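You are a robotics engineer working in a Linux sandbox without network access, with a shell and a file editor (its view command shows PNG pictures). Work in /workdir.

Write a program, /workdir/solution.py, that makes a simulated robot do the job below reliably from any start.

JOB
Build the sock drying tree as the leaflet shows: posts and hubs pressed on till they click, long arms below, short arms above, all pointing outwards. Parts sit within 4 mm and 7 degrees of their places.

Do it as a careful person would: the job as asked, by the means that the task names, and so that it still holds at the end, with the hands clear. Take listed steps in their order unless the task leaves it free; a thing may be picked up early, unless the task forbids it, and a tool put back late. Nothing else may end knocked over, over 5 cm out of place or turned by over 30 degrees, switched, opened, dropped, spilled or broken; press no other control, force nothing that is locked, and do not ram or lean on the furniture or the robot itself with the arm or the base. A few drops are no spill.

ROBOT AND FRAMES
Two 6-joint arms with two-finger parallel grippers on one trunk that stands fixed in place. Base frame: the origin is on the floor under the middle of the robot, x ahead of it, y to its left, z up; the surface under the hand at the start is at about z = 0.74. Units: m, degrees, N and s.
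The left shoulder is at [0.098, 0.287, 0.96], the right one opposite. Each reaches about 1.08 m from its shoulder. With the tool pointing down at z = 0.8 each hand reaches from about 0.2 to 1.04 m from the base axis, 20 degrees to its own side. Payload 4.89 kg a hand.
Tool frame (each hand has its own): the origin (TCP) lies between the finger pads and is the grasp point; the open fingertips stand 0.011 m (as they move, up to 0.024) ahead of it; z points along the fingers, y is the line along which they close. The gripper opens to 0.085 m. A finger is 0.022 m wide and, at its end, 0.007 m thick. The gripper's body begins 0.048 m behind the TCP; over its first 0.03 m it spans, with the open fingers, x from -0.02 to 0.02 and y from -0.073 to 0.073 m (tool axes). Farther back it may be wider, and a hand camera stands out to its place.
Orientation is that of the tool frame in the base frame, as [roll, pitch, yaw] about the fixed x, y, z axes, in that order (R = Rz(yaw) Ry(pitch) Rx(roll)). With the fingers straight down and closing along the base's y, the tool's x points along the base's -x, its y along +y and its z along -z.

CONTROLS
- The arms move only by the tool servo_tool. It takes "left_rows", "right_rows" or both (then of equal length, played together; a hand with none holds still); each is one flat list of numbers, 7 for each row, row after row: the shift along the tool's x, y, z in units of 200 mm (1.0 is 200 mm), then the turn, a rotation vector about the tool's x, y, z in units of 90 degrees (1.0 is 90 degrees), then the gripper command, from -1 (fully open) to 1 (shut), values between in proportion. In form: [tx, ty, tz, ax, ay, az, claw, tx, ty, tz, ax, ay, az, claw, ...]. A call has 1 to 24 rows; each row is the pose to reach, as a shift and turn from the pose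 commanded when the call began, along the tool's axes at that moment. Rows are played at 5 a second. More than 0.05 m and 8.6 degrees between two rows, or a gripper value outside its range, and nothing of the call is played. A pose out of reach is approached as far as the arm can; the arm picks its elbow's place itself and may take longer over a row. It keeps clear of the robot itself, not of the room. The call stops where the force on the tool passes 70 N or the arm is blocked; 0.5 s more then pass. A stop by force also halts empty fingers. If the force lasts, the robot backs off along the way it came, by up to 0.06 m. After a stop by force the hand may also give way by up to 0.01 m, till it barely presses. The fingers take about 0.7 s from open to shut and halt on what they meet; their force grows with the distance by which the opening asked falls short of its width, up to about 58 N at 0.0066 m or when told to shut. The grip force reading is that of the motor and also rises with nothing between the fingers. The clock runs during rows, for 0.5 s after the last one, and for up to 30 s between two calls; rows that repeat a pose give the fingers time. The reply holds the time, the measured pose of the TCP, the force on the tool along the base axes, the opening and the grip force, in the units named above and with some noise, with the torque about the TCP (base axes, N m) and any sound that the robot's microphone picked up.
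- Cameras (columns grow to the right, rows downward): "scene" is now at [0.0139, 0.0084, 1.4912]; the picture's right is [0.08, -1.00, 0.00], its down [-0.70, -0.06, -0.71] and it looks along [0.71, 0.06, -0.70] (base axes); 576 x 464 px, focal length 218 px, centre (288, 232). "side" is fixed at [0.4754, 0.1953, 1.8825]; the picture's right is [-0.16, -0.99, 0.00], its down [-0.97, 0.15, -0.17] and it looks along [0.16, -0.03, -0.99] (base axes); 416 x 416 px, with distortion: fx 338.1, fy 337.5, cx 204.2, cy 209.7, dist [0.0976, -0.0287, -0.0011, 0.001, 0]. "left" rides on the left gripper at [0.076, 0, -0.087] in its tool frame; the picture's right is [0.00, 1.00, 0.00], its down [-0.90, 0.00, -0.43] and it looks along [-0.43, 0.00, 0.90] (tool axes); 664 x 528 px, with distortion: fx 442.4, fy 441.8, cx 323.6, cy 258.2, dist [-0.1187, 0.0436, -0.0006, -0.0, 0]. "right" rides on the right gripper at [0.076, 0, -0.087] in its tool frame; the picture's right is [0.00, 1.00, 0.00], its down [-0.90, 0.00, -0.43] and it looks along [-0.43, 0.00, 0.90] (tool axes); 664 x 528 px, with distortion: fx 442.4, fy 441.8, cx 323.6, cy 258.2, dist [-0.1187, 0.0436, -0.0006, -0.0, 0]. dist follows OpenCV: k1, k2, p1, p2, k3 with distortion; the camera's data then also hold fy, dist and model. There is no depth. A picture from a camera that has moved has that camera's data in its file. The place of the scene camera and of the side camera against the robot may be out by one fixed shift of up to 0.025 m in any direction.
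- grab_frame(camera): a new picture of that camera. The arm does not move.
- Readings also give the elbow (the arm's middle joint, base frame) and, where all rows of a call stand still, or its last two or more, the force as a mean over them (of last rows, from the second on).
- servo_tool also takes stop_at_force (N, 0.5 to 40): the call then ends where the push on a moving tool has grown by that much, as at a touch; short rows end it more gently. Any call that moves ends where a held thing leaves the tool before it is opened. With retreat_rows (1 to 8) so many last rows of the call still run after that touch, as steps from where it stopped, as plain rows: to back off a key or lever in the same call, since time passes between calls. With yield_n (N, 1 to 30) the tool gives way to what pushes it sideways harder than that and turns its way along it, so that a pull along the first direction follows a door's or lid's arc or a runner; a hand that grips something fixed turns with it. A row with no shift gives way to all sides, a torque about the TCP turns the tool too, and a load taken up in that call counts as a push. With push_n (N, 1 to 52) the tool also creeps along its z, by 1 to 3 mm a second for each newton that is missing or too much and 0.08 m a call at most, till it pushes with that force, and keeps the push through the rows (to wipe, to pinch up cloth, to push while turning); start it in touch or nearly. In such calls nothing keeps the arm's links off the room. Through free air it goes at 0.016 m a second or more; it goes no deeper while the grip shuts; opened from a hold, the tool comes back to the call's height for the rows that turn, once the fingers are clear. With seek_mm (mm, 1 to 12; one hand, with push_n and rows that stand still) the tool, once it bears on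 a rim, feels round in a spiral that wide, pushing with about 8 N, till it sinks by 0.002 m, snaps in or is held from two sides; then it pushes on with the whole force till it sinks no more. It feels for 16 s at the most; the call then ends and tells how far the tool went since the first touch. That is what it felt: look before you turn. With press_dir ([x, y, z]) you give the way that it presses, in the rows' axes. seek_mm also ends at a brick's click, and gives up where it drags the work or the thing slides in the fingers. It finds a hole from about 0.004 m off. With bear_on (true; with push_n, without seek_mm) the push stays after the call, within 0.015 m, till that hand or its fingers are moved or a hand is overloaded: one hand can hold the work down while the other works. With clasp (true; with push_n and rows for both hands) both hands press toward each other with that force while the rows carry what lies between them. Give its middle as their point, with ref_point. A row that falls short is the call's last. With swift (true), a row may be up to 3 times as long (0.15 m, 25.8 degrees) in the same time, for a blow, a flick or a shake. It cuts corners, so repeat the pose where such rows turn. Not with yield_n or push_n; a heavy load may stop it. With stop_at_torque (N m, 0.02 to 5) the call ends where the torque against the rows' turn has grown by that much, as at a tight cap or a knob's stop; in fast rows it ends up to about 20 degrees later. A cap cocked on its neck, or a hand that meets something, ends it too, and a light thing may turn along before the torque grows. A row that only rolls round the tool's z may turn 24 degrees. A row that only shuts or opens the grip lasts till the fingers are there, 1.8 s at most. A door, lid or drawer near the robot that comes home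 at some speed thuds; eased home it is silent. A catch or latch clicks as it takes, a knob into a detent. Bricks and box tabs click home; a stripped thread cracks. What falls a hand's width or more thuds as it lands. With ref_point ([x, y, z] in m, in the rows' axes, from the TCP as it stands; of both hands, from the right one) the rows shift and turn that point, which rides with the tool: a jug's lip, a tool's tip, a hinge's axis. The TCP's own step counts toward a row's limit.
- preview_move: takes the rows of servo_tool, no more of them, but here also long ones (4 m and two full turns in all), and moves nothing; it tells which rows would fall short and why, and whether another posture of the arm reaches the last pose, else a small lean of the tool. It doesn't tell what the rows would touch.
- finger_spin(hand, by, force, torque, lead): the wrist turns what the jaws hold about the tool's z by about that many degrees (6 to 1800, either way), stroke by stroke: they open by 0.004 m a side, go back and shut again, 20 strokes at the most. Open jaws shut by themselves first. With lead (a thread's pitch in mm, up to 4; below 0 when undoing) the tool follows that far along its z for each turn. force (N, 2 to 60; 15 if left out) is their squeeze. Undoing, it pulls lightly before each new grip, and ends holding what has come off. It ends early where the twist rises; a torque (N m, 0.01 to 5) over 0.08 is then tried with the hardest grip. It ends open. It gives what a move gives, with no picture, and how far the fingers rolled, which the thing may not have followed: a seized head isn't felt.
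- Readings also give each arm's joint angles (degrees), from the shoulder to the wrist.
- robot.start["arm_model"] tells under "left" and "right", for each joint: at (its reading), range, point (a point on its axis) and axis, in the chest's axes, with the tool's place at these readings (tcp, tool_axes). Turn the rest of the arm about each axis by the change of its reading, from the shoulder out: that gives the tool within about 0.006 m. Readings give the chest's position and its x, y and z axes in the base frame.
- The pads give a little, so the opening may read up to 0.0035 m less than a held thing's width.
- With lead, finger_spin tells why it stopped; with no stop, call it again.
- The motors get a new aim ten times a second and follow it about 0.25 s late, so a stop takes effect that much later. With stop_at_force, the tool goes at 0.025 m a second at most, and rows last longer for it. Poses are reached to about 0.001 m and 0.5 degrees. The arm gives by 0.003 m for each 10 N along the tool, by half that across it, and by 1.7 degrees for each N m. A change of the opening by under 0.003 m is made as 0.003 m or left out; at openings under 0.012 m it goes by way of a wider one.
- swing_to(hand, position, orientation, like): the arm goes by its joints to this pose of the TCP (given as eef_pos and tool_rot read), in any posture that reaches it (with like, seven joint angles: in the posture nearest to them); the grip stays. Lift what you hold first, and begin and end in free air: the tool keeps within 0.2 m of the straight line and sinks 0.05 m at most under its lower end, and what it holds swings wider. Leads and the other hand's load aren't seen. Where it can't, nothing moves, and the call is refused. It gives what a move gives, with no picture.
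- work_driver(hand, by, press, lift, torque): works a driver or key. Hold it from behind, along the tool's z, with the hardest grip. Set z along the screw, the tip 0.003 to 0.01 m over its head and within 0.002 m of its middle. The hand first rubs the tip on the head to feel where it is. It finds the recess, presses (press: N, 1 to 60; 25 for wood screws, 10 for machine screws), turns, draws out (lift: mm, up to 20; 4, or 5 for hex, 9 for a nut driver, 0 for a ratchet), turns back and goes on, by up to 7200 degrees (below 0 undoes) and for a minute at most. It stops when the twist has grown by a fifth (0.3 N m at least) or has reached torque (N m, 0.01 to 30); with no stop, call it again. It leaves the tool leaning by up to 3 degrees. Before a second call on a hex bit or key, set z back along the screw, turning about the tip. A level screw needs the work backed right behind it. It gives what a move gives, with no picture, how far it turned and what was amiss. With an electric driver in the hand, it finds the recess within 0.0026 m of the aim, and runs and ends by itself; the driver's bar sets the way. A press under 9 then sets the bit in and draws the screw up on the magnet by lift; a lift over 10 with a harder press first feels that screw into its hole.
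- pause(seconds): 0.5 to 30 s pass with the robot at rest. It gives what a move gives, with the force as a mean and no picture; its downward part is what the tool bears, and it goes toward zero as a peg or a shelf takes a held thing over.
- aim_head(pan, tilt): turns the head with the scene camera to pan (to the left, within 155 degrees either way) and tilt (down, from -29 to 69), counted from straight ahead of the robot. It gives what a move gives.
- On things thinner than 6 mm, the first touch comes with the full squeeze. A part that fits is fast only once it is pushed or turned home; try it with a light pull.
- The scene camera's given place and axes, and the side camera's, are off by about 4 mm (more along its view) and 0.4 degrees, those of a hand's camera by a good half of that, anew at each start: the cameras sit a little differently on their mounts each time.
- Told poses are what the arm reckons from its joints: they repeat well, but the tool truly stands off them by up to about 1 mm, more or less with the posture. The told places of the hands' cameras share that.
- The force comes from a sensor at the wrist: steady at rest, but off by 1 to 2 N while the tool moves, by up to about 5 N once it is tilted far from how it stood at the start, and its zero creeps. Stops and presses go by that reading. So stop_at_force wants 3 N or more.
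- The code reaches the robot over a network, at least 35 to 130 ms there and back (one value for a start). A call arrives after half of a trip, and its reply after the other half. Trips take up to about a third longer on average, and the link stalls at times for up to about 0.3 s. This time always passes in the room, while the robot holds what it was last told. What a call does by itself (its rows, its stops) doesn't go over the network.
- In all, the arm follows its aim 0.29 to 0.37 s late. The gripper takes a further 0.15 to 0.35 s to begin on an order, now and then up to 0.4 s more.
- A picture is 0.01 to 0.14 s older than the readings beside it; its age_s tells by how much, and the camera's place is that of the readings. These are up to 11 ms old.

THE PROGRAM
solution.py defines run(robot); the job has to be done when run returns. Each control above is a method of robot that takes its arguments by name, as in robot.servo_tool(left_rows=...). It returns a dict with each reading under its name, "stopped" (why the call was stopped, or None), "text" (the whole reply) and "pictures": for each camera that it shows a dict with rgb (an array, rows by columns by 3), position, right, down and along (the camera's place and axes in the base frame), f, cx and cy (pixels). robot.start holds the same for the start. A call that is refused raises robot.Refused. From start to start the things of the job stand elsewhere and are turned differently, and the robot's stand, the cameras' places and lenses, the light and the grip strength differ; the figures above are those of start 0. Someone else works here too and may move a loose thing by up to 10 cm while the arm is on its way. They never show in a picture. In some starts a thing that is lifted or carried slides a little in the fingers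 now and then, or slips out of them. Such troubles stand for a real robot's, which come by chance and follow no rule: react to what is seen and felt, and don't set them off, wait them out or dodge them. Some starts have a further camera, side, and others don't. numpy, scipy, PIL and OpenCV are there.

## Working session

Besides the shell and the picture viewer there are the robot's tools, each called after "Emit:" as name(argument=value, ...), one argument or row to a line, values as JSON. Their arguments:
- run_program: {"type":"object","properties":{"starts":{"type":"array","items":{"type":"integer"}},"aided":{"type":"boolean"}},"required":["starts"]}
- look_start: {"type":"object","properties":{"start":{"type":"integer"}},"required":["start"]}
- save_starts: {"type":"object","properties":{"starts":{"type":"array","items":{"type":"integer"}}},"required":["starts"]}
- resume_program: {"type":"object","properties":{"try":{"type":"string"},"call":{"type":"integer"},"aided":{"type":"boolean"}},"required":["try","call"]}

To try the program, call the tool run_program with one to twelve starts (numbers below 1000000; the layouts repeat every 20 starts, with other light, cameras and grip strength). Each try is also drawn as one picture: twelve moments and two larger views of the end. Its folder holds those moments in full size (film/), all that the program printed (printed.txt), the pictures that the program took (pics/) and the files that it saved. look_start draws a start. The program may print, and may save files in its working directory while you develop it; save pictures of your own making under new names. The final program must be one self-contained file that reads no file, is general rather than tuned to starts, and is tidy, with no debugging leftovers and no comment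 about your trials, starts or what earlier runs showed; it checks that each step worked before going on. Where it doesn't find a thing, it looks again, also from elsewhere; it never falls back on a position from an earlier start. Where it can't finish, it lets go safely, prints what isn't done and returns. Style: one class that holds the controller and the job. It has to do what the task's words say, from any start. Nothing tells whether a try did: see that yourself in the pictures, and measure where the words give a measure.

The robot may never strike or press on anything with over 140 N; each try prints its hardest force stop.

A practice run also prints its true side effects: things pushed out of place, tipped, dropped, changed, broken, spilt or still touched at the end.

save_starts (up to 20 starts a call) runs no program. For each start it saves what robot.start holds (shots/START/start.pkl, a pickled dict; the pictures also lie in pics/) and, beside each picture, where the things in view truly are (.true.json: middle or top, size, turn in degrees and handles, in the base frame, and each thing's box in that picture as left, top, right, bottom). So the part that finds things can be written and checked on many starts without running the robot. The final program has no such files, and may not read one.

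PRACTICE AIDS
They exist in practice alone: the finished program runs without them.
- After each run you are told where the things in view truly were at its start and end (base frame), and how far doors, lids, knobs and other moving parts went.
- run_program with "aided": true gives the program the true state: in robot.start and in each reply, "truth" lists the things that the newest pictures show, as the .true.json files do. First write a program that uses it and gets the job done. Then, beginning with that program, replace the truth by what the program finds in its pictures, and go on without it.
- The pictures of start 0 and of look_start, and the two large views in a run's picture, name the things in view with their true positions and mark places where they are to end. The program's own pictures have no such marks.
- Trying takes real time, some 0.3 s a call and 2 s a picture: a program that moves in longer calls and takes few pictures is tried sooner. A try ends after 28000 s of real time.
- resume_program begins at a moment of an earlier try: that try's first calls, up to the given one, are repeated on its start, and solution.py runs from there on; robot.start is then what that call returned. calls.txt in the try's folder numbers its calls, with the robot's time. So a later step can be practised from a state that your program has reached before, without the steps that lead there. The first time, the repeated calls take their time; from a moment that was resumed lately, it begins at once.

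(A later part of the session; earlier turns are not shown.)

```bash
cd /workdir; cat dev/src/p3*
```

```text
# ---------------------------------------------------------------------------------------------
# Reach and clearance
# ---------------------------------------------------------------------------------------------

SIDES = {"left": 1, "right": -1}
ARM_BASES = {hand: np.array([0.06, 0.42 * side, 0.96]) for hand, side in SIDES.items()}
HOMES = {hand: frame(0.42, 0.5 * side, 1.12) @ DOWN for hand, side in SIDES.items()}
UPPER_ARM, FOREARM = 0.425, 0.392
TALLEST = 0.27
LEAST_LEVER = 0.02             # a held part tends to swing if its middle lies this far beside the pads
BOUNCE = 0.45                  # how far a dropped part gets, as a share of the height of its fall
MAP_CELL, MAP_CORNER, MAP_SIZE = 0.01, np.array([0.2, -0.95, TABLE]), (110, 190)


def arm_posture(hand, tools):
    """For each tool pose: balls that cover wrist and forearm, and the room left to the joints' limits."""
    side, base = SIDES[hand], ARM_BASES[hand]
    wrist = tools[:, :3, 3] - 0.242 * tools[:, :3, 2]
    x, y, _ = (wrist - base).T
    heading = np.arctan2(y, x) + side * np.arcsin(0.134 / np.maximum(np.hypot(x, y), 0.14))
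    across = np.stack([-np.sin(heading), np.cos(heading), np.zeros(len(tools))], 1)
    link = unit(np.cross(tools[:, :3, 2], across))
    bend = wrist - 0.1 * link
    forearm_end = bend + side * 0.134 * across
    span = np.linalg.norm(forearm_end - base, axis=1, keepdims=True)
    outwards = (forearm_end - base) / span
    share = np.minimum((span ** 2 + UPPER_ARM ** 2 - FOREARM ** 2) / (2 * span), UPPER_ARM)
    elbow = base + share * outwards + np.sqrt(UPPER_ARM ** 2 - share ** 2) * np.cross(outwards, across)
    centres = [wrist, bend, (bend + forearm_end) / 2, forearm_end]
    centres += [forearm_end + k * (elbow - forearm_end) for k in (0.2, 0.4, 0.6, 0.8)]
    balls = np.dstack([np.stack(centres, 1), np.tile([0.06] * 4 + [0.05] * 4, (len(tools), 1))])
    roll = np.arccos(np.clip((tools[:, :3, 1] * np.cross(link, tools[:, :3, 2])).sum(1), -1, 1))
    lean = np.abs((tools[:, :3, 2] * across).sum(1))
    return balls, np.min([0.808 - span[:, 0], span[:, 0] - 0.22, (np.radians(172) - roll) / 10, (0.9 - lean) / 5], 0)


def hand_balls(opening):
    """Balls (x, y, z, radius) that cover the gripper and its camera, in the tool frame."""
    gap, tip = opening / 2 / MM, fingertip(opening) / MM
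    finger = [(x, gap + 3.5, tip - 4.5, 4.5) for x in (-7, 0, 7)]
    finger += [(x, gap + 7, tip - z, 8) for x in (-4, 4) for z in (17, 30)]
    finger += [(0, gap + 16, tip - 47, 18), (0, 42 + gap / 4, -65, 22), (0, 20, -70, 23)]
    trunk = [(0, 0, z, 40) for z in (-105, -145, -185)] + [(-35, 0, -106, 26), (52, 0, -108, 20), (85, 0, -100, 22)]
    return MM * np.array([(x, side * y, z, r) for x, y, z, r in finger for side in (-1, 1)] + trunk)


@lru_cache(maxsize=None)
def part_balls(kind):
    points = np.concatenate([body.edges[:, 0] for body in SHAPES[kind]])
    _, chosen = np.unique((points / (16 * MM if kind == "foot" else 8 * MM)).round(), axis=0, return_index=True)
    return np.column_stack([points[chosen], np.full(len(chosen), 2 * MM)])


def as_balls(points):
    """The points as balls of no size."""
    return np.concatenate([points, np.zeros_like(points[..., :1])], axis=-1)


def carried(balls, poses):
    """The balls at each of the poses."""
    result = np.tile(balls, (len(poses), 1, 1))
    result[..., :3] = balls[:, :3] @ poses[:, :3, :3].transpose(0, 2, 1) + poses[:, None, :3, 3]
    return result


def swing_balls(kind, grip):
    """Balls in the tool frame that cover a held part after its weight has turned it half down or right down."""
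    lever = middle_of(SHAPES[kind], grip)[0]
    pitches = -np.sign(lever) * np.array([45, 90]) if abs(lever) > LEAST_LEVER else [0]
    return np.vstack(carried(part_balls(kind)[::3], np.array([swung(grip, pitch) for pitch in pitches])))


def gaps(balls, bodies, horizon=0.04):
    """The distance from each ball to the nearest body, up to the horizon."""
    result = np.full(balls.shape[:-1], horizon)
    if not bodies:
        return result
    points, radii = balls[..., :3].reshape(-1, 3), balls[..., 3].ravel()
    poses, halves = np.array([body.pose for body in bodies]), np.array([body.half for body in bodies])
    middles = np.einsum("bij,bj->bi", poses[:, :3, :3], [body.middle for body in bodies]) + poses[:, :3, 3]
    ball, body = np.nonzero(cdist(points, middles) - np.linalg.norm(halves, axis=1) < radii[:, None] + horizon)
    local = np.einsum("nj,nji->ni", points[ball] - middles[body], poses[body, :3, :3])
    is_round, roofs = np.array([body.is_round for body in bodies])[body], np.array([body.roof for body in bodies])[body]
    local[is_round, :2] = np.linalg.norm(local[is_round, :2], axis=1, keepdims=True) * [1, 0]
    beyond = np.abs(local) - halves[body]
    depth = np.linalg.norm(np.maximum(beyond, 0), axis=1) + np.minimum(beyond.max(axis=1), 0)
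    depth = np.maximum(depth, (local[:, ::2] * roofs[:, :2]).sum(axis=1) + roofs[:, 2])
    np.minimum.at(result.reshape(-1), ball, depth - radii[ball])
    return result


def map_points():
    return np.dstack([*np.indices(MAP_SIZE), np.zeros(MAP_SIZE)]) * MAP_CELL + MAP_CORNER


def map_value(grid, points):
    """Looks the points up in a flat or a spatial map."""
    cells = (np.asarray(points)[..., :grid.ndim] - MAP_CORNER[:grid.ndim]) / MAP_CELL
    return ndimage.map_coordinates(grid, np.moveaxis(cells, -1, 0), order=int(grid.dtype != bool), mode="nearest")


def closed(region, radius):
    """The region with its holes filled, and its inlets up to twice that radius wide."""
    wider = ndimage.distance_transform_edt(~region) * MAP_CELL <= radius
    return ndimage.binary_fill_holes(region | (ndimage.distance_transform_edt(wider) * MAP_CELL > radius))


def free_space(table):
    """A spatial map of the distance to what may stand where no table top was seen.

    Behind the table that may be a wall, and beside it it may rise steeply.  On the table it is
    taken to stand as the leaflet does, leaning back and with upright sides.
    """
    heights = np.full(MAP_SIZE, TALLEST)
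    if table.any():
        outline = np.zeros(MAP_SIZE, np.uint8)
        fill(outline, np.argwhere(table)[:, ::-1], 1)
        standing = ndimage.binary_opening((outline > 0) & ~table, np.ones((5, 9)))
        depth = np.arange(MAP_SIZE[0])[:, None]
        front = ndimage.minimum_filter1d(np.where(standing, depth, MAP_SIZE[0]).min(axis=0), 13)
        cells = np.where(standing, depth - front + 1, ndimage.distance_transform_edt(outline == 0))
        heights = np.minimum(2 * MAP_CELL * cells, TALLEST)
        heights[:np.argwhere(table)[:, 0].min()] = 0
        heights[depth < outline.argmax(axis=0)] = 0
        widths = table.sum(axis=1)
        heights[np.flatnonzero(widths > widths.max() / 3)[-1] + 1:] = np.inf
    return (ndimage.distance_transform_edt(np.arange(42) * MAP_CELL >= heights[..., None]) - 0.5) * MAP_CELL


def course_of(hand, tool):
    """Place, lean and roll of the tool, such that straight steps between two courses suit the wrist."""
    axis = np.cross([0, 0, -1], tool[:3, 2])
    lean = unit(axis) * np.arctan2(np.linalg.norm(axis), -tool[2, 2])
    x, y, _ = tool[:3, 3] - 0.242 * tool[:3, 2] - ARM_BASES[hand]
    heading = np.arctan2(y, x) + SIDES[hand] * np.arcsin(0.134 / max(np.hypot(x, y), 0.14))
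    roll = np.radians(yaw_of(inverse(twist([0, 0, 0, *lean])) @ tool @ DOWN))
    return np.array([*tool[:3, 3], *lean[:2], heading + (roll - heading + np.pi) % (2 * np.pi) - np.pi])


def tools_on(courses):
    zeros = np.zeros((len(courses), 1))
    lean = Rotation.from_rotvec(np.hstack([courses[:, 3:5], zeros]))
    roll = Rotation.from_rotvec(np.hstack([zeros, zeros, courses[:, 5:]]))
    tools = np.tile(np.eye(4), (len(courses), 1, 1))
    tools[:, :3, :3], tools[:, :3, 3] = (lean * roll).as_matrix() @ DOWN[:3, :3], courses[:, :3]
    return tools


def row_count(start, end):
    """How many rows at full speed lie between two courses."""
    step = end - start
    return max(np.linalg.norm(step[:3]) / 0.045, np.degrees(np.linalg.norm(step[3:5]) + abs(step[5])) / 8)


def high_routes(hand, start, end):
    """Routes between two courses: straight, or up, across and down, drawn in towards the shoulder if need be."""
    def raised(course, height, pull):
        return np.array([*course[:2] + pull * unit(ARM_BASES[hand][:2] - course[:2]), height, *course[3:]])

    routes = [[start, end]]
    for height, pull_out, pull_in in product(max(start[2], end[2]) + 0.035 * np.arange(9), *[(0, 0.08, 0.2)] * 2):
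        first, last = raised(start, height, pull_out), raised(end, height, pull_in)
        routes += [[start, first, last, end], [start, first, np.append(first[:3], last[3:]), last, end],
                   [start, first, np.append(last[:3], first[3:]), last, end]]
    return routes


def low_routes(start, end):
    """Routes between two courses that stay low as far as a place near the end, and only rise there."""
    routes = []
    for low, high, reach, yaw in product((0, 0.05, 0.1), (0, 0.05, 0.1), (0.12, 0.2, 0.28), range(0, 360, 30)):
        first, last = start + [0, 0, low, 0, 0, 0], end + [0, 0, high, 0, 0, 0]
        x, y, _ = apply(frame(*end[:3], yaw=yaw), [reach, 0, 0])
        if first[2] < last[2]:
            routes.append([start, first, *(np.array([x, y, z, *end[3:]]) for z in (first[2], last[2])), last, end])
    return routes
```

```bash
cd /workdir; cat dev/src/p4* dev/src/p6*
```

```text
# ---------------------------------------------------------------------------------------------
# The tree, and the ways to hold its parts
# ---------------------------------------------------------------------------------------------

QUARTERS = [frame(yaw=yaw) for yaw in range(0, 360, 90)]

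# The leaflet's steps: how many of each kind, the first seat in the foot's frame, and how deep it goes in.
STEPS = {
    "thick post": Record(count=1, seat=frame(z=0.022), depth=0.020),
    "middle hub": Record(count=1, seat=frame(z=0.104), depth=0.018),
    "long arm": Record(count=4, seat=frame(HOLE_RADIUS * MM, 0, 0.109), depth=0.021),
    "thin post": Record(count=1, seat=frame(z=0.130, yaw=45), depth=0.020),
    "knob hub": Record(count=1, seat=frame(z=0.212, yaw=45), depth=0.018),
    "short arm": Record(count=4, seat=frame(yaw=45) @ frame(HOLE_RADIUS * MM, 0, 0.217), depth=0.021),
}
STOREYS = (list(STEPS)[:3], list(STEPS)[3:])


def names_of(kind):
    count = STEPS[kind].count if kind in STEPS else 1
    return [kind] if count == 1 else [f"{kind} {number + 1}" for number in range(count)]


def kind_of(name):
    return name.rstrip(" 1234")


def other_than(hand):
    return HANDS[1 - HANDS.index(hand)]


def trunk_of(tree):
    return {name: place for name, place in tree.items() if "arm" not in name}


def joined(members):
    return [body for name, place in members.items() for body in placed(SHAPES[kind_of(name)], place)]


@lru_cache(maxsize=None)
def rests(kind):
    """The poses in which a thing may rest on a level top, the upright one first."""
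    shape = SHAPES[kind]
    centre = np.average([body.middle for body in shape], axis=0, weights=[body.half.prod() for body in shape])[1:]
    outline = corners_of(shape)[:, 1:]
    outline = outline[ConvexHull(outline).vertices]
    sides = [end - start for start, end in zip(outline, np.roll(outline, -1, axis=0))
             if MM < (centre - start) @ unit(end - start) < np.linalg.norm(end - start) - MM]
    rolls = sorted((-np.degrees(np.arctan2(z, y)) for y, z in sides), key=abs)
    return [resting(shape, roll) for roll in (rolls if kind in STEPS else rolls[:1])]


def landings(kind):
    """The poses in which a thing may be let go, each with the rest that it then takes, the upright ones first."""
    upright, *lying = rests(kind)
    tipped = [(resting(SHAPES[kind], roll), upright) for roll in (TIPPED, -TIPPED) if "arm" in kind]
    return [(upright, upright), *tipped, *zip(lying, lying)]


def postures(kind, stance):
    """The poses of a thing that is "upright", "lying" or "propped" on a level top, turned every way."""
    if stance == "propped":
        pitches = (-45, 45) if kind.endswith(("arm", "post")) else ()
        return [frame(yaw=yaw) @ resting(SHAPES[kind], roll, pitch)
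                for roll, pitch, yaw in product(range(0, 360, 90), pitches, range(0, 360, 10))]
    size = np.ptp(corners_of(SHAPES[kind]), axis=0)
    is_square = abs(size[0] - size[1]) < MM
    return [frame(yaw=yaw) @ rest for rest in rests(kind)[:1 if stance == "upright" else None]
            if not (is_square and rest[2, 1] < -0.1)
            for yaw in range(0, 90 if is_square and abs(rest[2, 2]) > 0.99 else 360, 6 if size.max() > 0.09 else 10)]


def settled(kind, pose, leeway=0.006):
    """The resting pose on the table that is within the leeway of this pose, or None."""
    for rest in rests(kind):
        result = frame(z=TABLE, yaw=yaw_of(pose)) @ rest
        shift = middle_of(SHAPES[kind], pose) - middle_of(SHAPES[kind], result)
        if angle(result, pose) < 7 and abs(shift[2]) < leeway:
            return shifted(result, *shift[:2])
    return None


def grasps(opening, width, *ways):
    """The ways to hold one kind of part: tool poses in its frame, and costs that are nil if they suit building."""
    tools, costs = zip(*ways)
    return Record(opening=opening, width=width, tools=np.array(tools), costs=np.array(costs))


def all_round(height, middle, reach, leans):
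    """From straight above at that height, and leaning about the middle."""
    return ([(turn @ frame(z=height) @ DOWN, 0) for turn in QUARTERS]
            + [(turn @ frame(z=middle, pitch=lean) @ frame(z=reach) @ DOWN, 0.6 if lean == -25 else 1)
               for turn, lean in product(QUARTERS, leans)])


def by_bar(*places):
    """Closing across the bar at these places along it."""
    return [(frame(x, 0, 0.035, pitch=lean) @ frame(yaw=yaw) @ DOWN,
             0.3 * (x != places[0]) + 0.02 * abs(lean) + yaw / 1e4)
            for x, yaw, lean in product(places, (0, 180), (0, -25, 25))]


def by_clip(*places):
    """Closing along the bar, so that the hand can roll an arm that has fallen over."""
    fingertips = ((55, 5.4, 5.2), (90, -6, 8.5), (135, 0.7, 13.4), (180, 0, 18))   # lean, y and z in mm
    return [(frame(x, side * y * MM, z * MM, roll=-side * lean) @ frame(z=fingertip(0.012), yaw=yaw) @ DOWN, 1 + 4 * x)
            for x, (lean, y, z), side, yaw in product(places, fingertips, (1, -1), (90, 270))]


def suits(tools):
    """Which of the tool poses point down steeply enough and close nearly level."""
    return (tools[..., 2, 2] < -0.38) & (np.abs(tools[..., 2, 1]) < 0.5)


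def fits_rest(ways, rest):
    """Which of the ways to hold a part leave the hand clear of the top that it rests on."""
    balls = carried(hand_balls(ways.opening), rest @ ways.tools)
    return suits(rest @ ways.tools) & ((balls[..., 2] - balls[..., 3]).min(axis=1) > 0.001)


POST_GRASPS = all_round(0.087, 0.065, 0.024, (-25, -45, 45, -65, 65, -90, 90))
HUB_GRASPS = all_round(0.028, 0.013, 0.018, (-25, -45, 45, -90, 90, -135, 135, 180))
GRASPS = {
    "foot": grasps(0.06, 0.026, *all_round(0.050, 0.030, 0.022, (-25,))),
    "thick post": grasps(0.045, 0.019, *POST_GRASPS),
    "thin post": grasps(0.042, 0.015, *POST_GRASPS),
    "middle hub": grasps(FULL_OPENING, 0.059, *HUB_GRASPS),
    "knob hub": grasps(FULL_OPENING, 0.059, *HUB_GRASPS),
    "long arm": grasps(0.034, 0.012, *by_bar(0.032, 0.0905), *by_clip(0.068, 0.113)),
    "short arm": grasps(0.034, 0.012, *by_bar(0.032, 0.0855), *by_clip(0.063, 0.108)),
}
# Tool poses about a point that is to be pinched just inside the pads' lower corner; x leads towards the hand.
PINCHES = [frame(z=0.002, pitch=lean) @ frame(7 * MM * -(lean > 0), 0, 0.02, yaw=roll) @ DOWN
           for lean, roll in (*product((0, 25, 45, 62), (0, 180)), (0, 90), (0, 270))]
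DRAGS = (0.14, 0.06)           # how far a part that cannot be picked up is drawn
HOVER, CLOSE = 0.075, 0.04     # how far short of a grasp the hand looks at the part
FAR_BLUR = 0.004               # how far a height may be misjudged from well above the tree
LIFT = 0.06                    # how far a part is raised straight up
MOVING_COST = 1.0              # the price of carrying a part to another spot, in the units of the grasps' costs
REPEAT_COST = 4.0              # the price of each further try with the same hand and grasp
OVERHANG_COST = 20.0           # the price of having something above a part
FALL_COST = 20.0               # the price of building the tree at the table's very edge
# The room that a route should leave, best first: to joint limits, to things, to the table and for a swing.
MARGINS = ((0, 0.02, 0.06, 0.005), (0, 0.02, 0.06, -1), (0, 0.008, 0.04, -1))
NO_WAY = 100.0
MOST_PICKS, MOST_SETBACKS, MOST_IN_A_ROW, MOST_KNOCKS = 12, 40, 5, 1
TIPPED = 15                    # an arm that is let go with this roll rocks upright
FALLEN = ("lying", "propped")
SEARCH_ORDER = ("foot", "holder", "middle hub", "knob hub", "long arm", "short arm", "thick post", "thin post")
PROBES = ((0, 0), (1.6, 0), (-1.6, 0), (0, 1.6), (0, -1.6), (3.2, 0), (-3.2, 0))   # mm off a seat, in tool axes
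SURVEYS = (((0.58, 0.14, 15), (0.58, 0.14, -14), (0.58, 0.44, -14), (0.58, 0.44, 15)),   # x, y, lean of the hand
           ((0.68, 0.02, 20), (0.5, 0.02, -5), (0.5, 0.3, -5), (0.68, 0.3, 20), (0.68, 0.56, 5)))


def seats(kind):
    return np.array([turn @ STEPS[kind].seat for turn in QUARTERS])


def tree_with(kinds):
    """The members of a tree that has all the parts of these kinds."""
    return {"foot": np.eye(4), **{name: seat for kind in kinds for name, seat in zip(names_of(kind), seats(kind))}}


def is_home(seen, place, blur=0.0):
    """Whether a part that was seen in that pose, give or take the blur, sits in its place; it cannot sit too deep."""
    x, y, z = (seen - place)[:3, 3]
    return np.hypot(x, y) < 0.004 + blur / 2 and -0.006 - blur < z < 0.003 + blur and angle(seen, place) < 5


def steps_before(kind):
    return list(STEPS)[:list(STEPS).index(kind)]

    # ----- Planning -----

    def handling(self, ways, poses, bodies, rise, to_build):
        """The cost, by pose of the part, hand and grasp, of getting at it there and of raising it that far."""
        tools = np.asarray(poses)[:, None] @ ways.tools
        chosen = suits(tools) & ((ways.costs == 0) | (not to_build))
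        costs = np.full((len(HANDS), *chosen.shape), NO_WAY)
        tools = tools[chosen]
        tools = np.concatenate([tools, frame(z=rise) @ tools, tools @ frame(z=-0.03), tools @ frame(z=-0.11)])
        for number, hand in enumerate(HANDS if chosen.any() else ()):
            room = self.room(hand, tools, ways.opening, bodies).reshape(4, -1, 3) * [1, 1, 3]
            room[-1, :, 0] += 0.03     # that far back the arm may come in from the side
            room = room.min(axis=(0, 2))
            cost = ways.costs[np.nonzero(chosen)[1]] + 2 * ramp(-room, -0.015, 0) ** 2
            costs[number][chosen] = np.where(room > 0.002, cost, NO_WAY)
        return costs.swapaxes(0, 1)

    def fetching(self, kind, pose, bodies, to_build=False, ways=None):
        """The cost, by hand and grasp, of picking a part up from that pose or of putting it down there."""
        costs = self.handling(ways or GRASPS[kind], [pose], bodies, LIFT, to_build)[0]
        column = carried(part_balls(kind), np.array([shifted(pose, z=z) for z in np.arange(LIFT, 0.25, 0.03)]))
        return costs + OVERHANG_COST * (gaps(column, bodies).min() < 0.012)

    def reluctance(self, name):
        """The extra cost, by hand and grasp, of the ways that have been tried on the part more than once."""
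        return REPEAT_COST * np.maximum(self.picks[name] - 1, 0)

    def seating(self, kind, site, loose):
        """The cost, by free seat, hand and grasp, of building a part of that kind into a tree at the site."""
        bodies = loose + placed(joined(tree_with(steps_before(kind))), site)
        return self.handling(GRASPS[kind], site @ self.free_seats(kind), bodies, STEPS[kind].depth + 0.055, True)

    def outlook(self, kind, site, *left_out):
        """The loose bodies, and those of the tree, when parts of that kind are built in at the site."""
        kinds = steps_before(kind) + [kind] * (STEPS[kind].count > 1)
        gone = [name for name in self.poses if kind_of(name) in ("foot", *steps_before(kind))]
        return self.bodies(*gone, *self.tree, *left_out), placed(joined(tree_with(kinds)), site)

    def free_seats(self, kind):
        taken = self.tree.values()
        return np.array([seat for seat in seats(kind) if not any(np.allclose(seat, other) for other in taken)])

    def assignment(self, kind, site):
        """Pairs the loose parts of a kind with free seats; gives the steps, the cheapest first.

        A step without a hand is one whose part has to be moved to another spot beforehand.
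        """
        names, free = [name for name in names_of(kind) if name not in self.tree], self.free_seats(kind)
        loose, _ = self.outlook(kind, site, *names_of(kind))
        at_seats = self.seating(kind, site, loose)
        if STEPS[kind].count > 1 and gaps(carried(part_balls(kind), site @ seats(kind)), loose).min() < 0.015:
            at_seats += NO_WAY
        steps = []
        for name in names:
            loose, tree = self.outlook(kind, site, name)
            bodies = loose + tree if self.is_on_table(name) else self.bodies(name)
            costs = self.fetching(kind, self.poses[name], bodies, True) + self.reluctance(name) + at_seats
            if name not in self.rack and self.is_underfoot(name, site):
                costs += NO_WAY
            for seat, cost, at_seat in zip(free, costs, at_seats):
                hand, grasp = np.unravel_index(cost.argmin(), cost.shape)
                by_detour = at_seat.min() + MOVING_COST * (1 + 4 * (name in self.rack))
                is_direct = cost.min() < OVERHANG_COST
                steps.append(Record(name=name, seat=seat, grasp=grasp, hand=HANDS[hand] if is_direct else None,
                                    cost=cost.min() if is_direct else by_detour))
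        table = np.array([step.cost for step in steps]).reshape(len(names), len(free))
        return sorted((steps[row * len(free) + column] for row, column in zip(*linear_sum_assignment(table))),
                      key=lambda step: step.cost)

    def is_on_table(self, name):
        return apply(self.poses[name], corners_of(SHAPES[kind_of(name)]))[:, 2].min() < TABLE + 0.015

    def is_underfoot(self, name, site):
        """Whether the part is in the way of a foot that has yet to be moved to the site."""
        balls = carried(part_balls(kind_of(name)), self.poses[name][None])
        return distance(site, self.poses["foot"]) > 0.005 and gaps(balls, placed(SHAPES["foot"], site)).min() < 0.012

    def leaving(self, name, bodies):
        """Where the part is, the ways to hold it, and by hand and way the cost of taking it from there."""
        ways = GRASPS[kind_of(name)]
        for hand, load in self.loads.items():
            if load.name == name:
                return Record(pose=self.tools[hand] @ load.grip,
                              ways=grasps(ways.opening, ways.width, (inverse(load.grip), 0)),
                              costs=np.array([[NO_WAY * (other != hand)] for other in HANDS]))
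        costs = self.fetching(kind_of(name), self.poses[name], bodies) + self.reluctance(name)
        return Record(pose=self.poses[name], ways=ways, costs=costs)

    def transfer(self, name, start, spots, bodies):
        """The cheapest way to carry a part from its start to one of the spots, among these bodies."""
        costs = np.array([self.fetching(kind_of(name), spot, bodies, ways=start.ways) for spot in spots]) + start.costs
        spot, hand, grasp = np.unravel_index(costs.argmin(), costs.shape)
        return Record(cost=costs.min(), spot=spots[spot], hand=HANDS[hand], grasp=grasp)

    def foot_transfer(self, site, bodies):
        return self.transfer("foot", self.leaving("foot", bodies), site @ np.array(QUARTERS), bodies)

    def choose_site(self):
        """Where the foot should stand, so that the tree is built well inside the table with few and roomy moves."""
        foot = self.poses["foot"]
        loose = [name for name in self.poses if name not in self.rack and name not in self.tree]

        def outlay(site):
            moving = 0 if site is foot else MOVING_COST + distance(site, foot)
            return moving + FALL_COST * self.fall_risk(apply(site, [[0, 0, TALLEST]]))[0]

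        sites = [(outlay(foot), foot)] if settled("foot", foot) is not None else []
        for x, y in product(np.arange(0.44, 0.8, 0.025), np.arange(-0.25, 0.26, 0.025)):
            site = frame(x, y, TABLE)
            if map_value(self.table_edge, [[x, y]])[0] > 0.11 and not self.is_underfoot("holder", site):
                least = outlay(site) + MOVING_COST * sum(self.is_underfoot(name, site) for name in loose)
                sites += [(least, site @ frame(yaw=yaw)) for yaw in range(0, 90, 15)]
        best_cost, best_site = NO_WAY, None
        for least, site in sorted(sites, key=lambda item: item[0]):
            if least > best_cost - 0.5:
                break
            cost = outlay(site)
            for kind in reversed(STEPS):
                if cost < best_cost:
                    cost += sum(step.cost for step in self.assignment(kind, site))
            if cost < best_cost and site is not foot:
                staying = self.bodies("foot", *(name for name in loose if self.is_underfoot(name, site)))
                cost += self.foot_transfer(site, staying).cost
            if cost < best_cost:
                best_cost, best_site = cost, site
        if best_site is None:
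            raise RuntimeError("there is no place where the hands could build the tree")
        return best_site

    def prospects(self, name):
        """A function that tells what it will cost to build the part in from an upright pose."""
        kind = kind_of(name)
        if kind == "foot":
            return lambda pose: 0
        loose, tree = self.outlook(kind, self.site, name)
        at_seats = self.seating(kind, self.site, loose)
        at_seats = at_seats[at_seats.min(axis=(1, 2)) < NO_WAY] + self.reluctance(name)

        def cost(pose):
            by_seat = (self.fetching(kind, pose, loose + tree, True) + at_seats).min(axis=(1, 2))
            if by_seat.min(initial=NO_WAY) >= OVERHANG_COST:
                return NO_WAY
            return np.minimum(by_seat - at_seats.min(axis=(1, 2)), 2).mean()
        return cost

    def choose_spot(self, name, margin=0.03):
        """A way to carry the part to a free spot, as upright as can be, from which it can go on, or None."""
        kind, bodies = kind_of(name), self.bodies(name)
        shape, start = SHAPES[kind], self.leaving(name, bodies)
        keep_off = bodies + placed(SHAPES["foot"][:kind != "foot"], self.site)
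        places = [frame(x, y, TABLE, yaw=yaw) for x, y, yaw
                  in product(np.arange(0.42, 0.9, 0.04), np.arange(-0.52, 0.53, 0.04), range(0, 360, 45))]
        efforts = [distance(place, frame(*middle_of(shape, start.pose)))
                   + angle(place, frame(yaw=yaw_of(start.pose))) / 900 for place in places]
        upright, onward = self.prospects(name), np.zeros(len(GRASPS[kind].costs), bool)
        for rank, (rest, outcome) in enumerate(landings(kind)):
            best = Record(cost=NO_WAY)
            for number in np.argsort(efforts) if (start.costs[:, fits_rest(start.ways, rest)] < NO_WAY).any() else ():
                place, balls = places[number], carried(part_balls(kind), places[number] @ rest[None])
                if efforts[number] > best.cost - 0.1 - (rank > 0):
                    break
                if map_value(self.table_edge, balls).min() < 0.04 or gaps(balls, keep_off, margin).min() < margin:
                    continue
                later = (upright(place @ outcome) if outcome is rests(kind)[0]
                         else self.fetching(kind, place @ outcome, bodies)[:, onward].min(initial=NO_WAY))
                if later < NO_WAY:
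                    way = self.transfer(name, start, [place @ rest], bodies)
                    way.cost, way.outcome = way.cost + efforts[number] + later, place @ outcome
                    best = min(best, way, key=lambda way: way.cost)
            if best.cost < NO_WAY:
                return best
            onward |= fits_rest(GRASPS[kind], rest)
        return None

    def pinches(self, name):
        """Ways to pinch a part anyhow and to draw it over the table to a freer place, the best first."""
        kind, pose, bodies = kind_of(name), self.poses[name], self.bodies(name)
        main, balls = SHAPES[kind][0], carried(part_balls(kind), pose[None])[0]
        opening = min(GRASPS[kind].width + 0.03, FULL_OPENING)
        reach = (main.half - 0.008) * (main.half > 0.03)
        points = np.unique(apply(pose, main.middle + np.outer(np.linspace(-1, 1, 7), reach)), axis=0)
        ways = []
        for heading, length in product((frame(yaw=yaw) for yaw in range(0, 360, 15)), DRAGS):
            path = np.array([frame(*share * length * heading[:2, 0], 0.004) for share in (0.1, 0.25, 0.5, 0.75, 1)])
            column = carried(balls, np.array([frame(z=height) @ path[-1] for height in (0, 0.1, 0.2)]))
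            if gaps(carried(balls, path), bodies).min() < -0.003 or map_value(self.table_edge, column).min() < 0.02:
                continue
            freedom = gaps(column, bodies, 0.08).min()
            for hand in HANDS:
                tools = np.array([frame(*point) @ heading @ pinch for point, pinch in product(points, PINCHES)])
                stages = [(tools @ frame(z=-back), opening, self.bodies()) for back in (0, 0.015, 0.03, 0.07, 0.11)]
                stages += [(step @ tools, GRASPS[kind].width, bodies) for step in path]
                room = np.min([self.room(hand, *stage) + [0, 0, 0.01] for stage in stages], axis=(0, 2))
                ways += [Record(hand=hand, tool=tool, opening=opening, end=path[-1] @ tool,
                                merit=freedom + length / 4 + 10 * min(gap, 0.006))
                         for tool, gap in zip(tools, room) if gap > 0.0005]
        return sorted(ways, key=lambda way: -way.merit)
```

```bash
cd /workdir; cat dev/src/p7* dev/src/p8*
```

```text
    # ----- Handling -----

    def is_holding(self, hand):
        return abs(self.widths[hand] - GRASPS[kind_of(self.loads[hand].name)].width) < 0.004

    def pick(self, hand, name, grasp):
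        """Looks at the part twice on the way to it, takes it and lifts it."""
        kind, planned = kind_of(name), self.poses[name]
        ways = GRASPS[kind]
        hold = ways.tools[grasp]
        self.picks[name][HANDS.index(hand), grasp] += 1
        if self.picks[name].sum() > MOST_PICKS:
            raise RuntimeError(f"the {kind} has been tried too often")
        self.openings[hand] = min(self.openings[hand], ways.opening)
        for backs in ((HOVER, CLOSE, 0.03, 2 * HOVER), (CLOSE, 0.03)):
            self.travel(hand, *(self.poses[name] @ hold @ frame(z=-back) for back in backs))
            if self.openings[hand] < ways.opening:
                self.set_fingers(hand, ways.opening)
            self.locate([self.look(hand)], name)
            if distance(self.poses[name], planned) > 0.02 or angle(self.poses[name], planned) > 10:
                raise RuntimeError(f"the {kind} has been moved")
        target = self.poses[name] @ hold
        self.rack.pop(name, None)
        self.move(hand, target @ frame(z=-0.03))
        if self.feel(hand, target, 7):
            self.doubt(name, f"the fingers met something on the way to the {kind}")
        self.set_fingers(hand, 0)
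        if abs(self.widths[hand] - ways.width) > 0.004:
            self.doubt(name, f"the fingers did not close on the {kind}")
        offset = untwist(inverse(self.tools[hand]) @ target) * [1, 0, 1, 0, 1, 0]
        self.loads[hand] = Record(name=name, grip=twist(offset) @ inverse(hold))
        del self.poses[name]
        self.move(hand, shifted(self.aims[hand], z=LIFT))
        if not self.is_holding(hand):
            raise RuntimeError(f"the {kind} has slipped in the fingers")

    def release(self, hand, pose):
        """Opens the fingers and draws them clear, leaving the load at that pose."""
        name = self.loads.pop(hand).name
        self.poses[name] = pose
        self.set_fingers(hand, GRASPS[kind_of(name)].opening)
        self.move(hand, self.aims[hand] @ frame(z=-CLOSE))

    def put_down(self, hand, spot, outcome):
        """Lowers the load to the spot till it touches, lets go, and sees that it has come to rest as the outcome."""
        load = self.loads[hand]

        def aim(height):
            return shifted(spot @ inverse(load.grip), z=height)

        self.travel(hand, aim(LIFT))
        self.weigh_up(hand, self.look(hand))
        self.move(hand, aim(LIFT - 0.005))
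        if not self.feel(hand, aim(0.005), 7):
            self.feel(hand, aim(-0.012), 4, 0.001)
        elif self.is_holding(hand):
            self.weigh_up(hand, self.look(hand))
        self.release(hand, outcome)
        self.locate([self.look(hand)], load.name)

    def lose(self, hand):
        """Notes the hand's load as astray since it was last held."""
        load = self.loads.pop(hand)
        self.poses[load.name] = self.tools[hand] @ load.grip
        self.astray.append(load.name)

    def let_go(self, hand):
        """Lowers the load, however it hangs, and lets go at the touch."""
        self.feel(hand, shifted(self.aims[hand], z=TABLE + 0.01 - self.aims[hand][2, 3]), 4, 0.01)
        self.lose(hand)
        self.set_fingers(hand, min(self.widths[hand] + 0.022, FULL_OPENING))
        self.move(hand, self.aims[hand] @ frame(z=-CLOSE))

    def lay_down(self, hand):
        """Lets go of the load where the table is the most free."""
        tool, points = self.aims[hand], map_points()[::3, ::3].reshape(-1, 3)
        free = np.minimum(map_value(self.table_edge, points), gaps(as_balls(points + 0.012 * UP), self.bodies(), 0.15))
        shifts = (points - tool[:3, 3])[np.argsort(0.1 * np.linalg.norm(points - tool[:3, 3], axis=1) - free)]
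        self.travel(hand, *(shifted(tool, x, y, z + 0.24) for x, y, z in shifts[:150]))
        self.let_go(hand)

    def drag_out(self, name):
        """Pinches a part that cannot be picked up, draws it over the table and looks where it has got to."""
        ways = self.pinches(name) if name not in self.rack else []
        ways = ways[3 * self.drags:][:12] + ways[:3]
        way = next((way for way in ways if self.route(way.hand, way.tool @ frame(z=-HOVER))), None)
        if way is None:
            self.doubt(next(iter(self.group(name))), f"no hand can get at the {kind_of(name)}")
        self.drags += 1
        self.travel(way.hand, way.tool @ frame(z=-HOVER))
        self.set_fingers(way.hand, way.opening)
        self.feel(way.hand, way.tool, 4)
        self.set_fingers(way.hand, 0)
        if self.widths[way.hand] < 0.005:
            self.doubt(name, f"the fingers did not close on the {kind_of(name)}")
        self.loads[way.hand] = Record(name=name, grip=inverse(self.tools[way.hand]) @ self.poses.pop(name))
        self.feel(way.hand, way.end, 6, 0.007)
        self.let_go(way.hand)
        self.search()

    def shift_aside(self, name):
        """Carries the part to a better spot, or else a loose part that is near enough to be in the way."""
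        balls = carried(part_balls(kind_of(name)), self.poses[name][None])
        gap_to = {other: gaps(balls, placed(SHAPES[kind_of(other)], self.poses[other]), 0.06).min()
                  for other in self.poses if other != name and other not in self.tree and other not in self.rack}
        for part in [name] + sorted((other for other in gap_to if gap_to[other] < 0.06), key=gap_to.get):
            way = self.choose_spot(part, 0.03 if part == name else 0.06)
            if way:
                self.pick(way.hand, part, way.grasp)
                return self.put_down(way.hand, way.spot, way.outcome)
        self.drag_out(name)

    def line_up(self, hand, seat):
        """Brings the load to just above its seat, by pictures that show both; gives the tool's pose at home."""
        load = self.loads[hand]
        step = STEPS[kind_of(load.name)]

        def aim(height):
            return shifted(self.poses["foot"] @ seat @ inverse(load.grip), z=step.depth + height)

        self.travel(hand, aim(0.018) @ frame(x=-0.04 if step.count == 1 else -0.022), aim(0.018))
        views = []
        for _ in range(5):
            view = self.look(hand)
            if not self.weigh_up(hand, view):
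                raise RuntimeError(f"the {kind_of(load.name)} is not seen between the fingers")
            views = views[:1] + [self.past_load(hand, view)]
            self.locate(views, "foot", list(trunk_of(self.tree))[-2:])
            if len(views) > 1 and distance(self.tools[hand], aim(0.007)) < 0.002:
                return aim(-step.depth)
            if distance(self.poses["foot"], self.site) > 0.02:
                raise RuntimeError("the tree has been moved")
            if self.feel(hand, aim(0.007), 6):
                raise RuntimeError(f"the {kind_of(load.name)} met something above its seat")
        raise RuntimeError(f"the {kind_of(load.name)} does not settle over its seat")

    def push(self, hand, force):
        down = [float(value) for value in -self.tools[hand][2, :3]]
        self.play(hand, [self.aims[hand]] * 7, push_n=force, press_dir=down)

    def left_over(self, hand, home):
        return self.tools[hand][2, 3] - home[2, 3]

    def enter(self, hand, home, depth):
        """Lowers the load into its seat, feeling about for it if need be; gives the tool's pose at home."""
        rim = depth - 0.0035
        for x, y in PROBES:
            aim = home @ frame(x * MM, y * MM)
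            self.move(hand, shifted(aim, z=max(depth, rim) + 0.004))
            self.feel(hand, shifted(aim, z=-0.002), 4, 0.002)
            rim = max(rim, self.left_over(hand, home))
            self.push(hand, 8)
            if not self.is_holding(hand):
                break
            if self.left_over(hand, home) < rim - 0.005:
                return aim
            self.move(hand, shifted(aim, z=max(depth, rim) + 0.007))
        raise RuntimeError(f"the {kind_of(self.loads[hand].name)} did not enter its seat")

    def press_on(self, hand, home, clicks):
        """Presses harder and harder till a click is heard; without one, a light pull tells whether the load is fast."""
        for force in (20, 35, 50, 52):
            if self.clicks == clicks:
                self.push(hand, force)
        if self.clicks > clicks:
            return True
        self.move(hand, self.tools[hand])
        return self.feel(hand, shifted(self.aims[hand], z=0.008), 4, 0.0005)

    def ease_in(self, hand, home, mouth):
        """Rocks an arm whose peg jams about the hole's mouth, till it slides down."""
        for tilt in (-2, -2, -2, 8):
            if self.left_over(hand, home) > 0.0025:
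                self.move(hand, shifted(mouth @ frame(pitch=tilt) @ inverse(mouth) @ self.tools[hand], z=0.002))
                self.push(hand, 8)
        if self.left_over(hand, home) > 0.009:
            raise RuntimeError(f"the {kind_of(self.loads[hand].name)} jams in its seat")

    def insert(self, hand, seat):
        """Puts the load into its seat and lets go.  It counts as built in if it is fast, or felt and seen to sit."""
        name = self.loads[hand].name
        step = STEPS[kind_of(name)]
        home, clicks = self.line_up(hand, seat), self.clicks
        home, place = self.enter(hand, home, step.depth), self.poses["foot"] @ seat
        if step.count > 1:
            self.ease_in(hand, home, place @ frame(z=step.depth))
        elif self.press_on(hand, home, clicks):
            self.tree[name] = seat
            return self.release(hand, place)
        left_over = self.left_over(hand, home)
        self.release(hand, shifted(place, z=max(left_over - 0.001, 0)))
        self.locate([self.look(hand)], name)
        if step.count == 1 or left_over > 0.0035 or not is_home(self.poses[name], place):
            raise RuntimeError(f"the {kind_of(name)} is not home in its seat")
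        self.tree[name], self.poses[name] = seat, place

    # ----- Setbacks -----

    def lift_clear(self, hand):
        """Feels its way up with a load that may have swung, and away from the tree if it catches there."""
        load = self.loads[hand]
        outwards = 0.05 * unit((self.tools[hand] - self.site)[:3, 3] * [1, 1, 0])
        if self.tools[hand][2, 3] < TABLE + 0.33 and self.feel(hand, shifted(self.aims[hand], z=CLOSE), 4, 0.002):
            self.feel(hand, shifted(self.aims[hand], *outwards), 4, 0.002)
            self.feel(hand, shifted(self.aims[hand], z=CLOSE), 4, 0.002)
        if not self.weigh_up(hand, self.look(hand)):
            x, _, z = middle_of(SHAPES[kind_of(load.name)], inverse(PADS) @ load.grip)
            load.grip = swung(load.grip, -np.degrees(np.arctan2(x, z)) * (abs(x) > LEAST_LEVER))

    def withdraw(self, hand):
        """Notes a load that is gone as astray, and draws the hand clear of whatever it is near."""
        if hand in self.loads:
            self.set_fingers(hand, 0)
            if self.widths[hand] > 0.003:
                return self.lift_clear(hand)
            self.lose(hand)
        if self.openings[hand] == 0:
            self.set_fingers(hand, min(self.widths[hand] + 0.022, FULL_OPENING))
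        room = self.room(hand, self.tools[hand][None], self.widths[hand], self.bodies())[0]
        if room[1] < 0.015 or room[2] < 0.04:
            self.feel(hand, self.aims[hand] @ frame(z=-CLOSE), 7)

    def regain(self, is_urgent):
        """Gets back to a state with the hands empty and every thing's place known."""
        for hand in HANDS:
            self.withdraw(hand)
        self.search()
        for hand, load in list(self.loads.items()):
            way = None if is_urgent else self.choose_spot(load.name)
            if way:
                self.put_down(hand, way.spot, way.outcome)
            else:
                self.lay_down(hand)
                self.search()

    def attempt(self, step, *arguments):
        """Does the step and tells whether it worked.  After a setback things are set in order again."""
        for failures in range(MOST_IN_A_ROW + 1):
            try:
                if failures:
                    self.regain(failures > 3)
                else:
                    step(*arguments)
                return not failures
            except self.troubles as trouble:
                print(f"Setback: {str(trouble).split(';')[0]}.")
                self.setbacks += 1
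                if failures == MOST_IN_A_ROW or self.setbacks > MOST_SETBACKS or self.knocks > MOST_KNOCKS:
                    raise

    def clear_away(self, hand):
        """Leaves the hand empty and away from the work, as far as that can be done."""
        with suppress(*self.troubles):
            self.withdraw(hand)
        for put_away in (self.lay_down, self.let_go):
            if hand in self.loads:
                with suppress(*self.troubles):
                    put_away(hand)
        with suppress(*self.troubles):
            self.park(hand)

    # ----- The job -----

    def prepare_site(self):
        """Clears a site, makes every part fit to be fetched, and stands the foot there."""
        for hand in HANDS:
            self.calibrate(hand)
        self.site = self.choose_site()
        for kind in STEPS:
            for step in self.assignment(kind, self.site):
                if not step.hand:
                    self.shift_aside(step.name)
        if self.site is not self.poses["foot"]:
            way = self.foot_transfer(self.site, self.bodies("foot"))
            self.pick(way.hand, "foot", way.grasp)
            self.put_down(way.hand, way.spot, way.spot)
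            for hand in HANDS:
                self.calibrate(hand)

    def add_part(self, kind):
        """Takes one step towards having all the parts of that kind in the tree.

        Parts that are off the table or awkward to fetch come first, as the growing tree only adds to that.
        """
        if len(self.tree) == 1 and distance(self.poses["foot"], self.site) > 0.02:
            self.prepare_site()
        self.site = self.poses["foot"]
        step = min(self.assignment(kind, self.site), key=lambda step: (self.is_on_table(step.name), bool(step.hand)))
        if step.hand:
            self.pick(step.hand, step.name, step.grasp)
            self.insert(step.hand, step.seat)
        else:
            self.shift_aside(step.name)

    def sits(self, name, views):
        """Whether the views show a part of the tree in its place."""
        shape, place = SHAPES[kind_of(name)], self.poses[name]
        result = examine(views, shape, place, IN_SEAT, self.bodies(name), reaches=(5, 3, 2, 2))
        return result.is_good and is_home(result.pose, place, FAR_BLUR)

    def inspect(self):
        """Looks at the arms from above, as they are not fast.  One that has left its place counts as not built in."""
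        doubtful, views = [name for name in self.tree if name not in trunk_of(self.tree)], []
        for reach, hands in product((0.3, 0.24, 0.2), (HANDS, HANDS[::-1])):
            if doubtful:
                middles = [middle_of(SHAPES[kind_of(name)], self.poses[name]) for name in doubtful]
                views += filter(None, [self.look_at(np.mean(middles, axis=0), reach, hands)])
            if doubtful and len(views) > 1:
                self.locate(views[-2:], "foot", list(trunk_of(self.tree)))
                doubtful = [name for name in doubtful if not self.sits(name, views[-2:])]
        for name in doubtful:
            del self.tree[name]
            self.astray.append(name)
        if doubtful:
            raise RuntimeError(f"a {kind_of(doubtful[0])} has left its seat")

    def lacking(self):
        """The kind of each part that is not built in, in the leaflet's order."""
        return [kind for kind in STEPS for name in names_of(kind) if name not in self.tree]

    def build(self):
        self.attempt(self.search)
        while not self.attempt(self.prepare_site):
            continue
        for storey in STOREYS:
            is_done = False
            while not is_done:
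                kinds = [kind for kind in self.lacking() if kind in storey]
                if kinds:
                    self.attempt(self.add_part, kinds[0])
                else:
                    is_done = self.attempt(self.inspect)

    def work(self):
        """Builds the tree, clears the hands away and reports."""
        try:
            self.build()
        except self.troubles as trouble:
            print(f"Stopped: {trouble}.")
        for hand in sorted(HANDS, key=lambda hand: distance(self.tools[hand], HOMES[hand]), reverse=True):
            self.clear_away(hand)
        print(f"Not built in: {', '.join(self.lacking())}." if self.lacking() else "The sock drying tree is built.")


def run(robot):
    TreeBuilder(robot).work()
```

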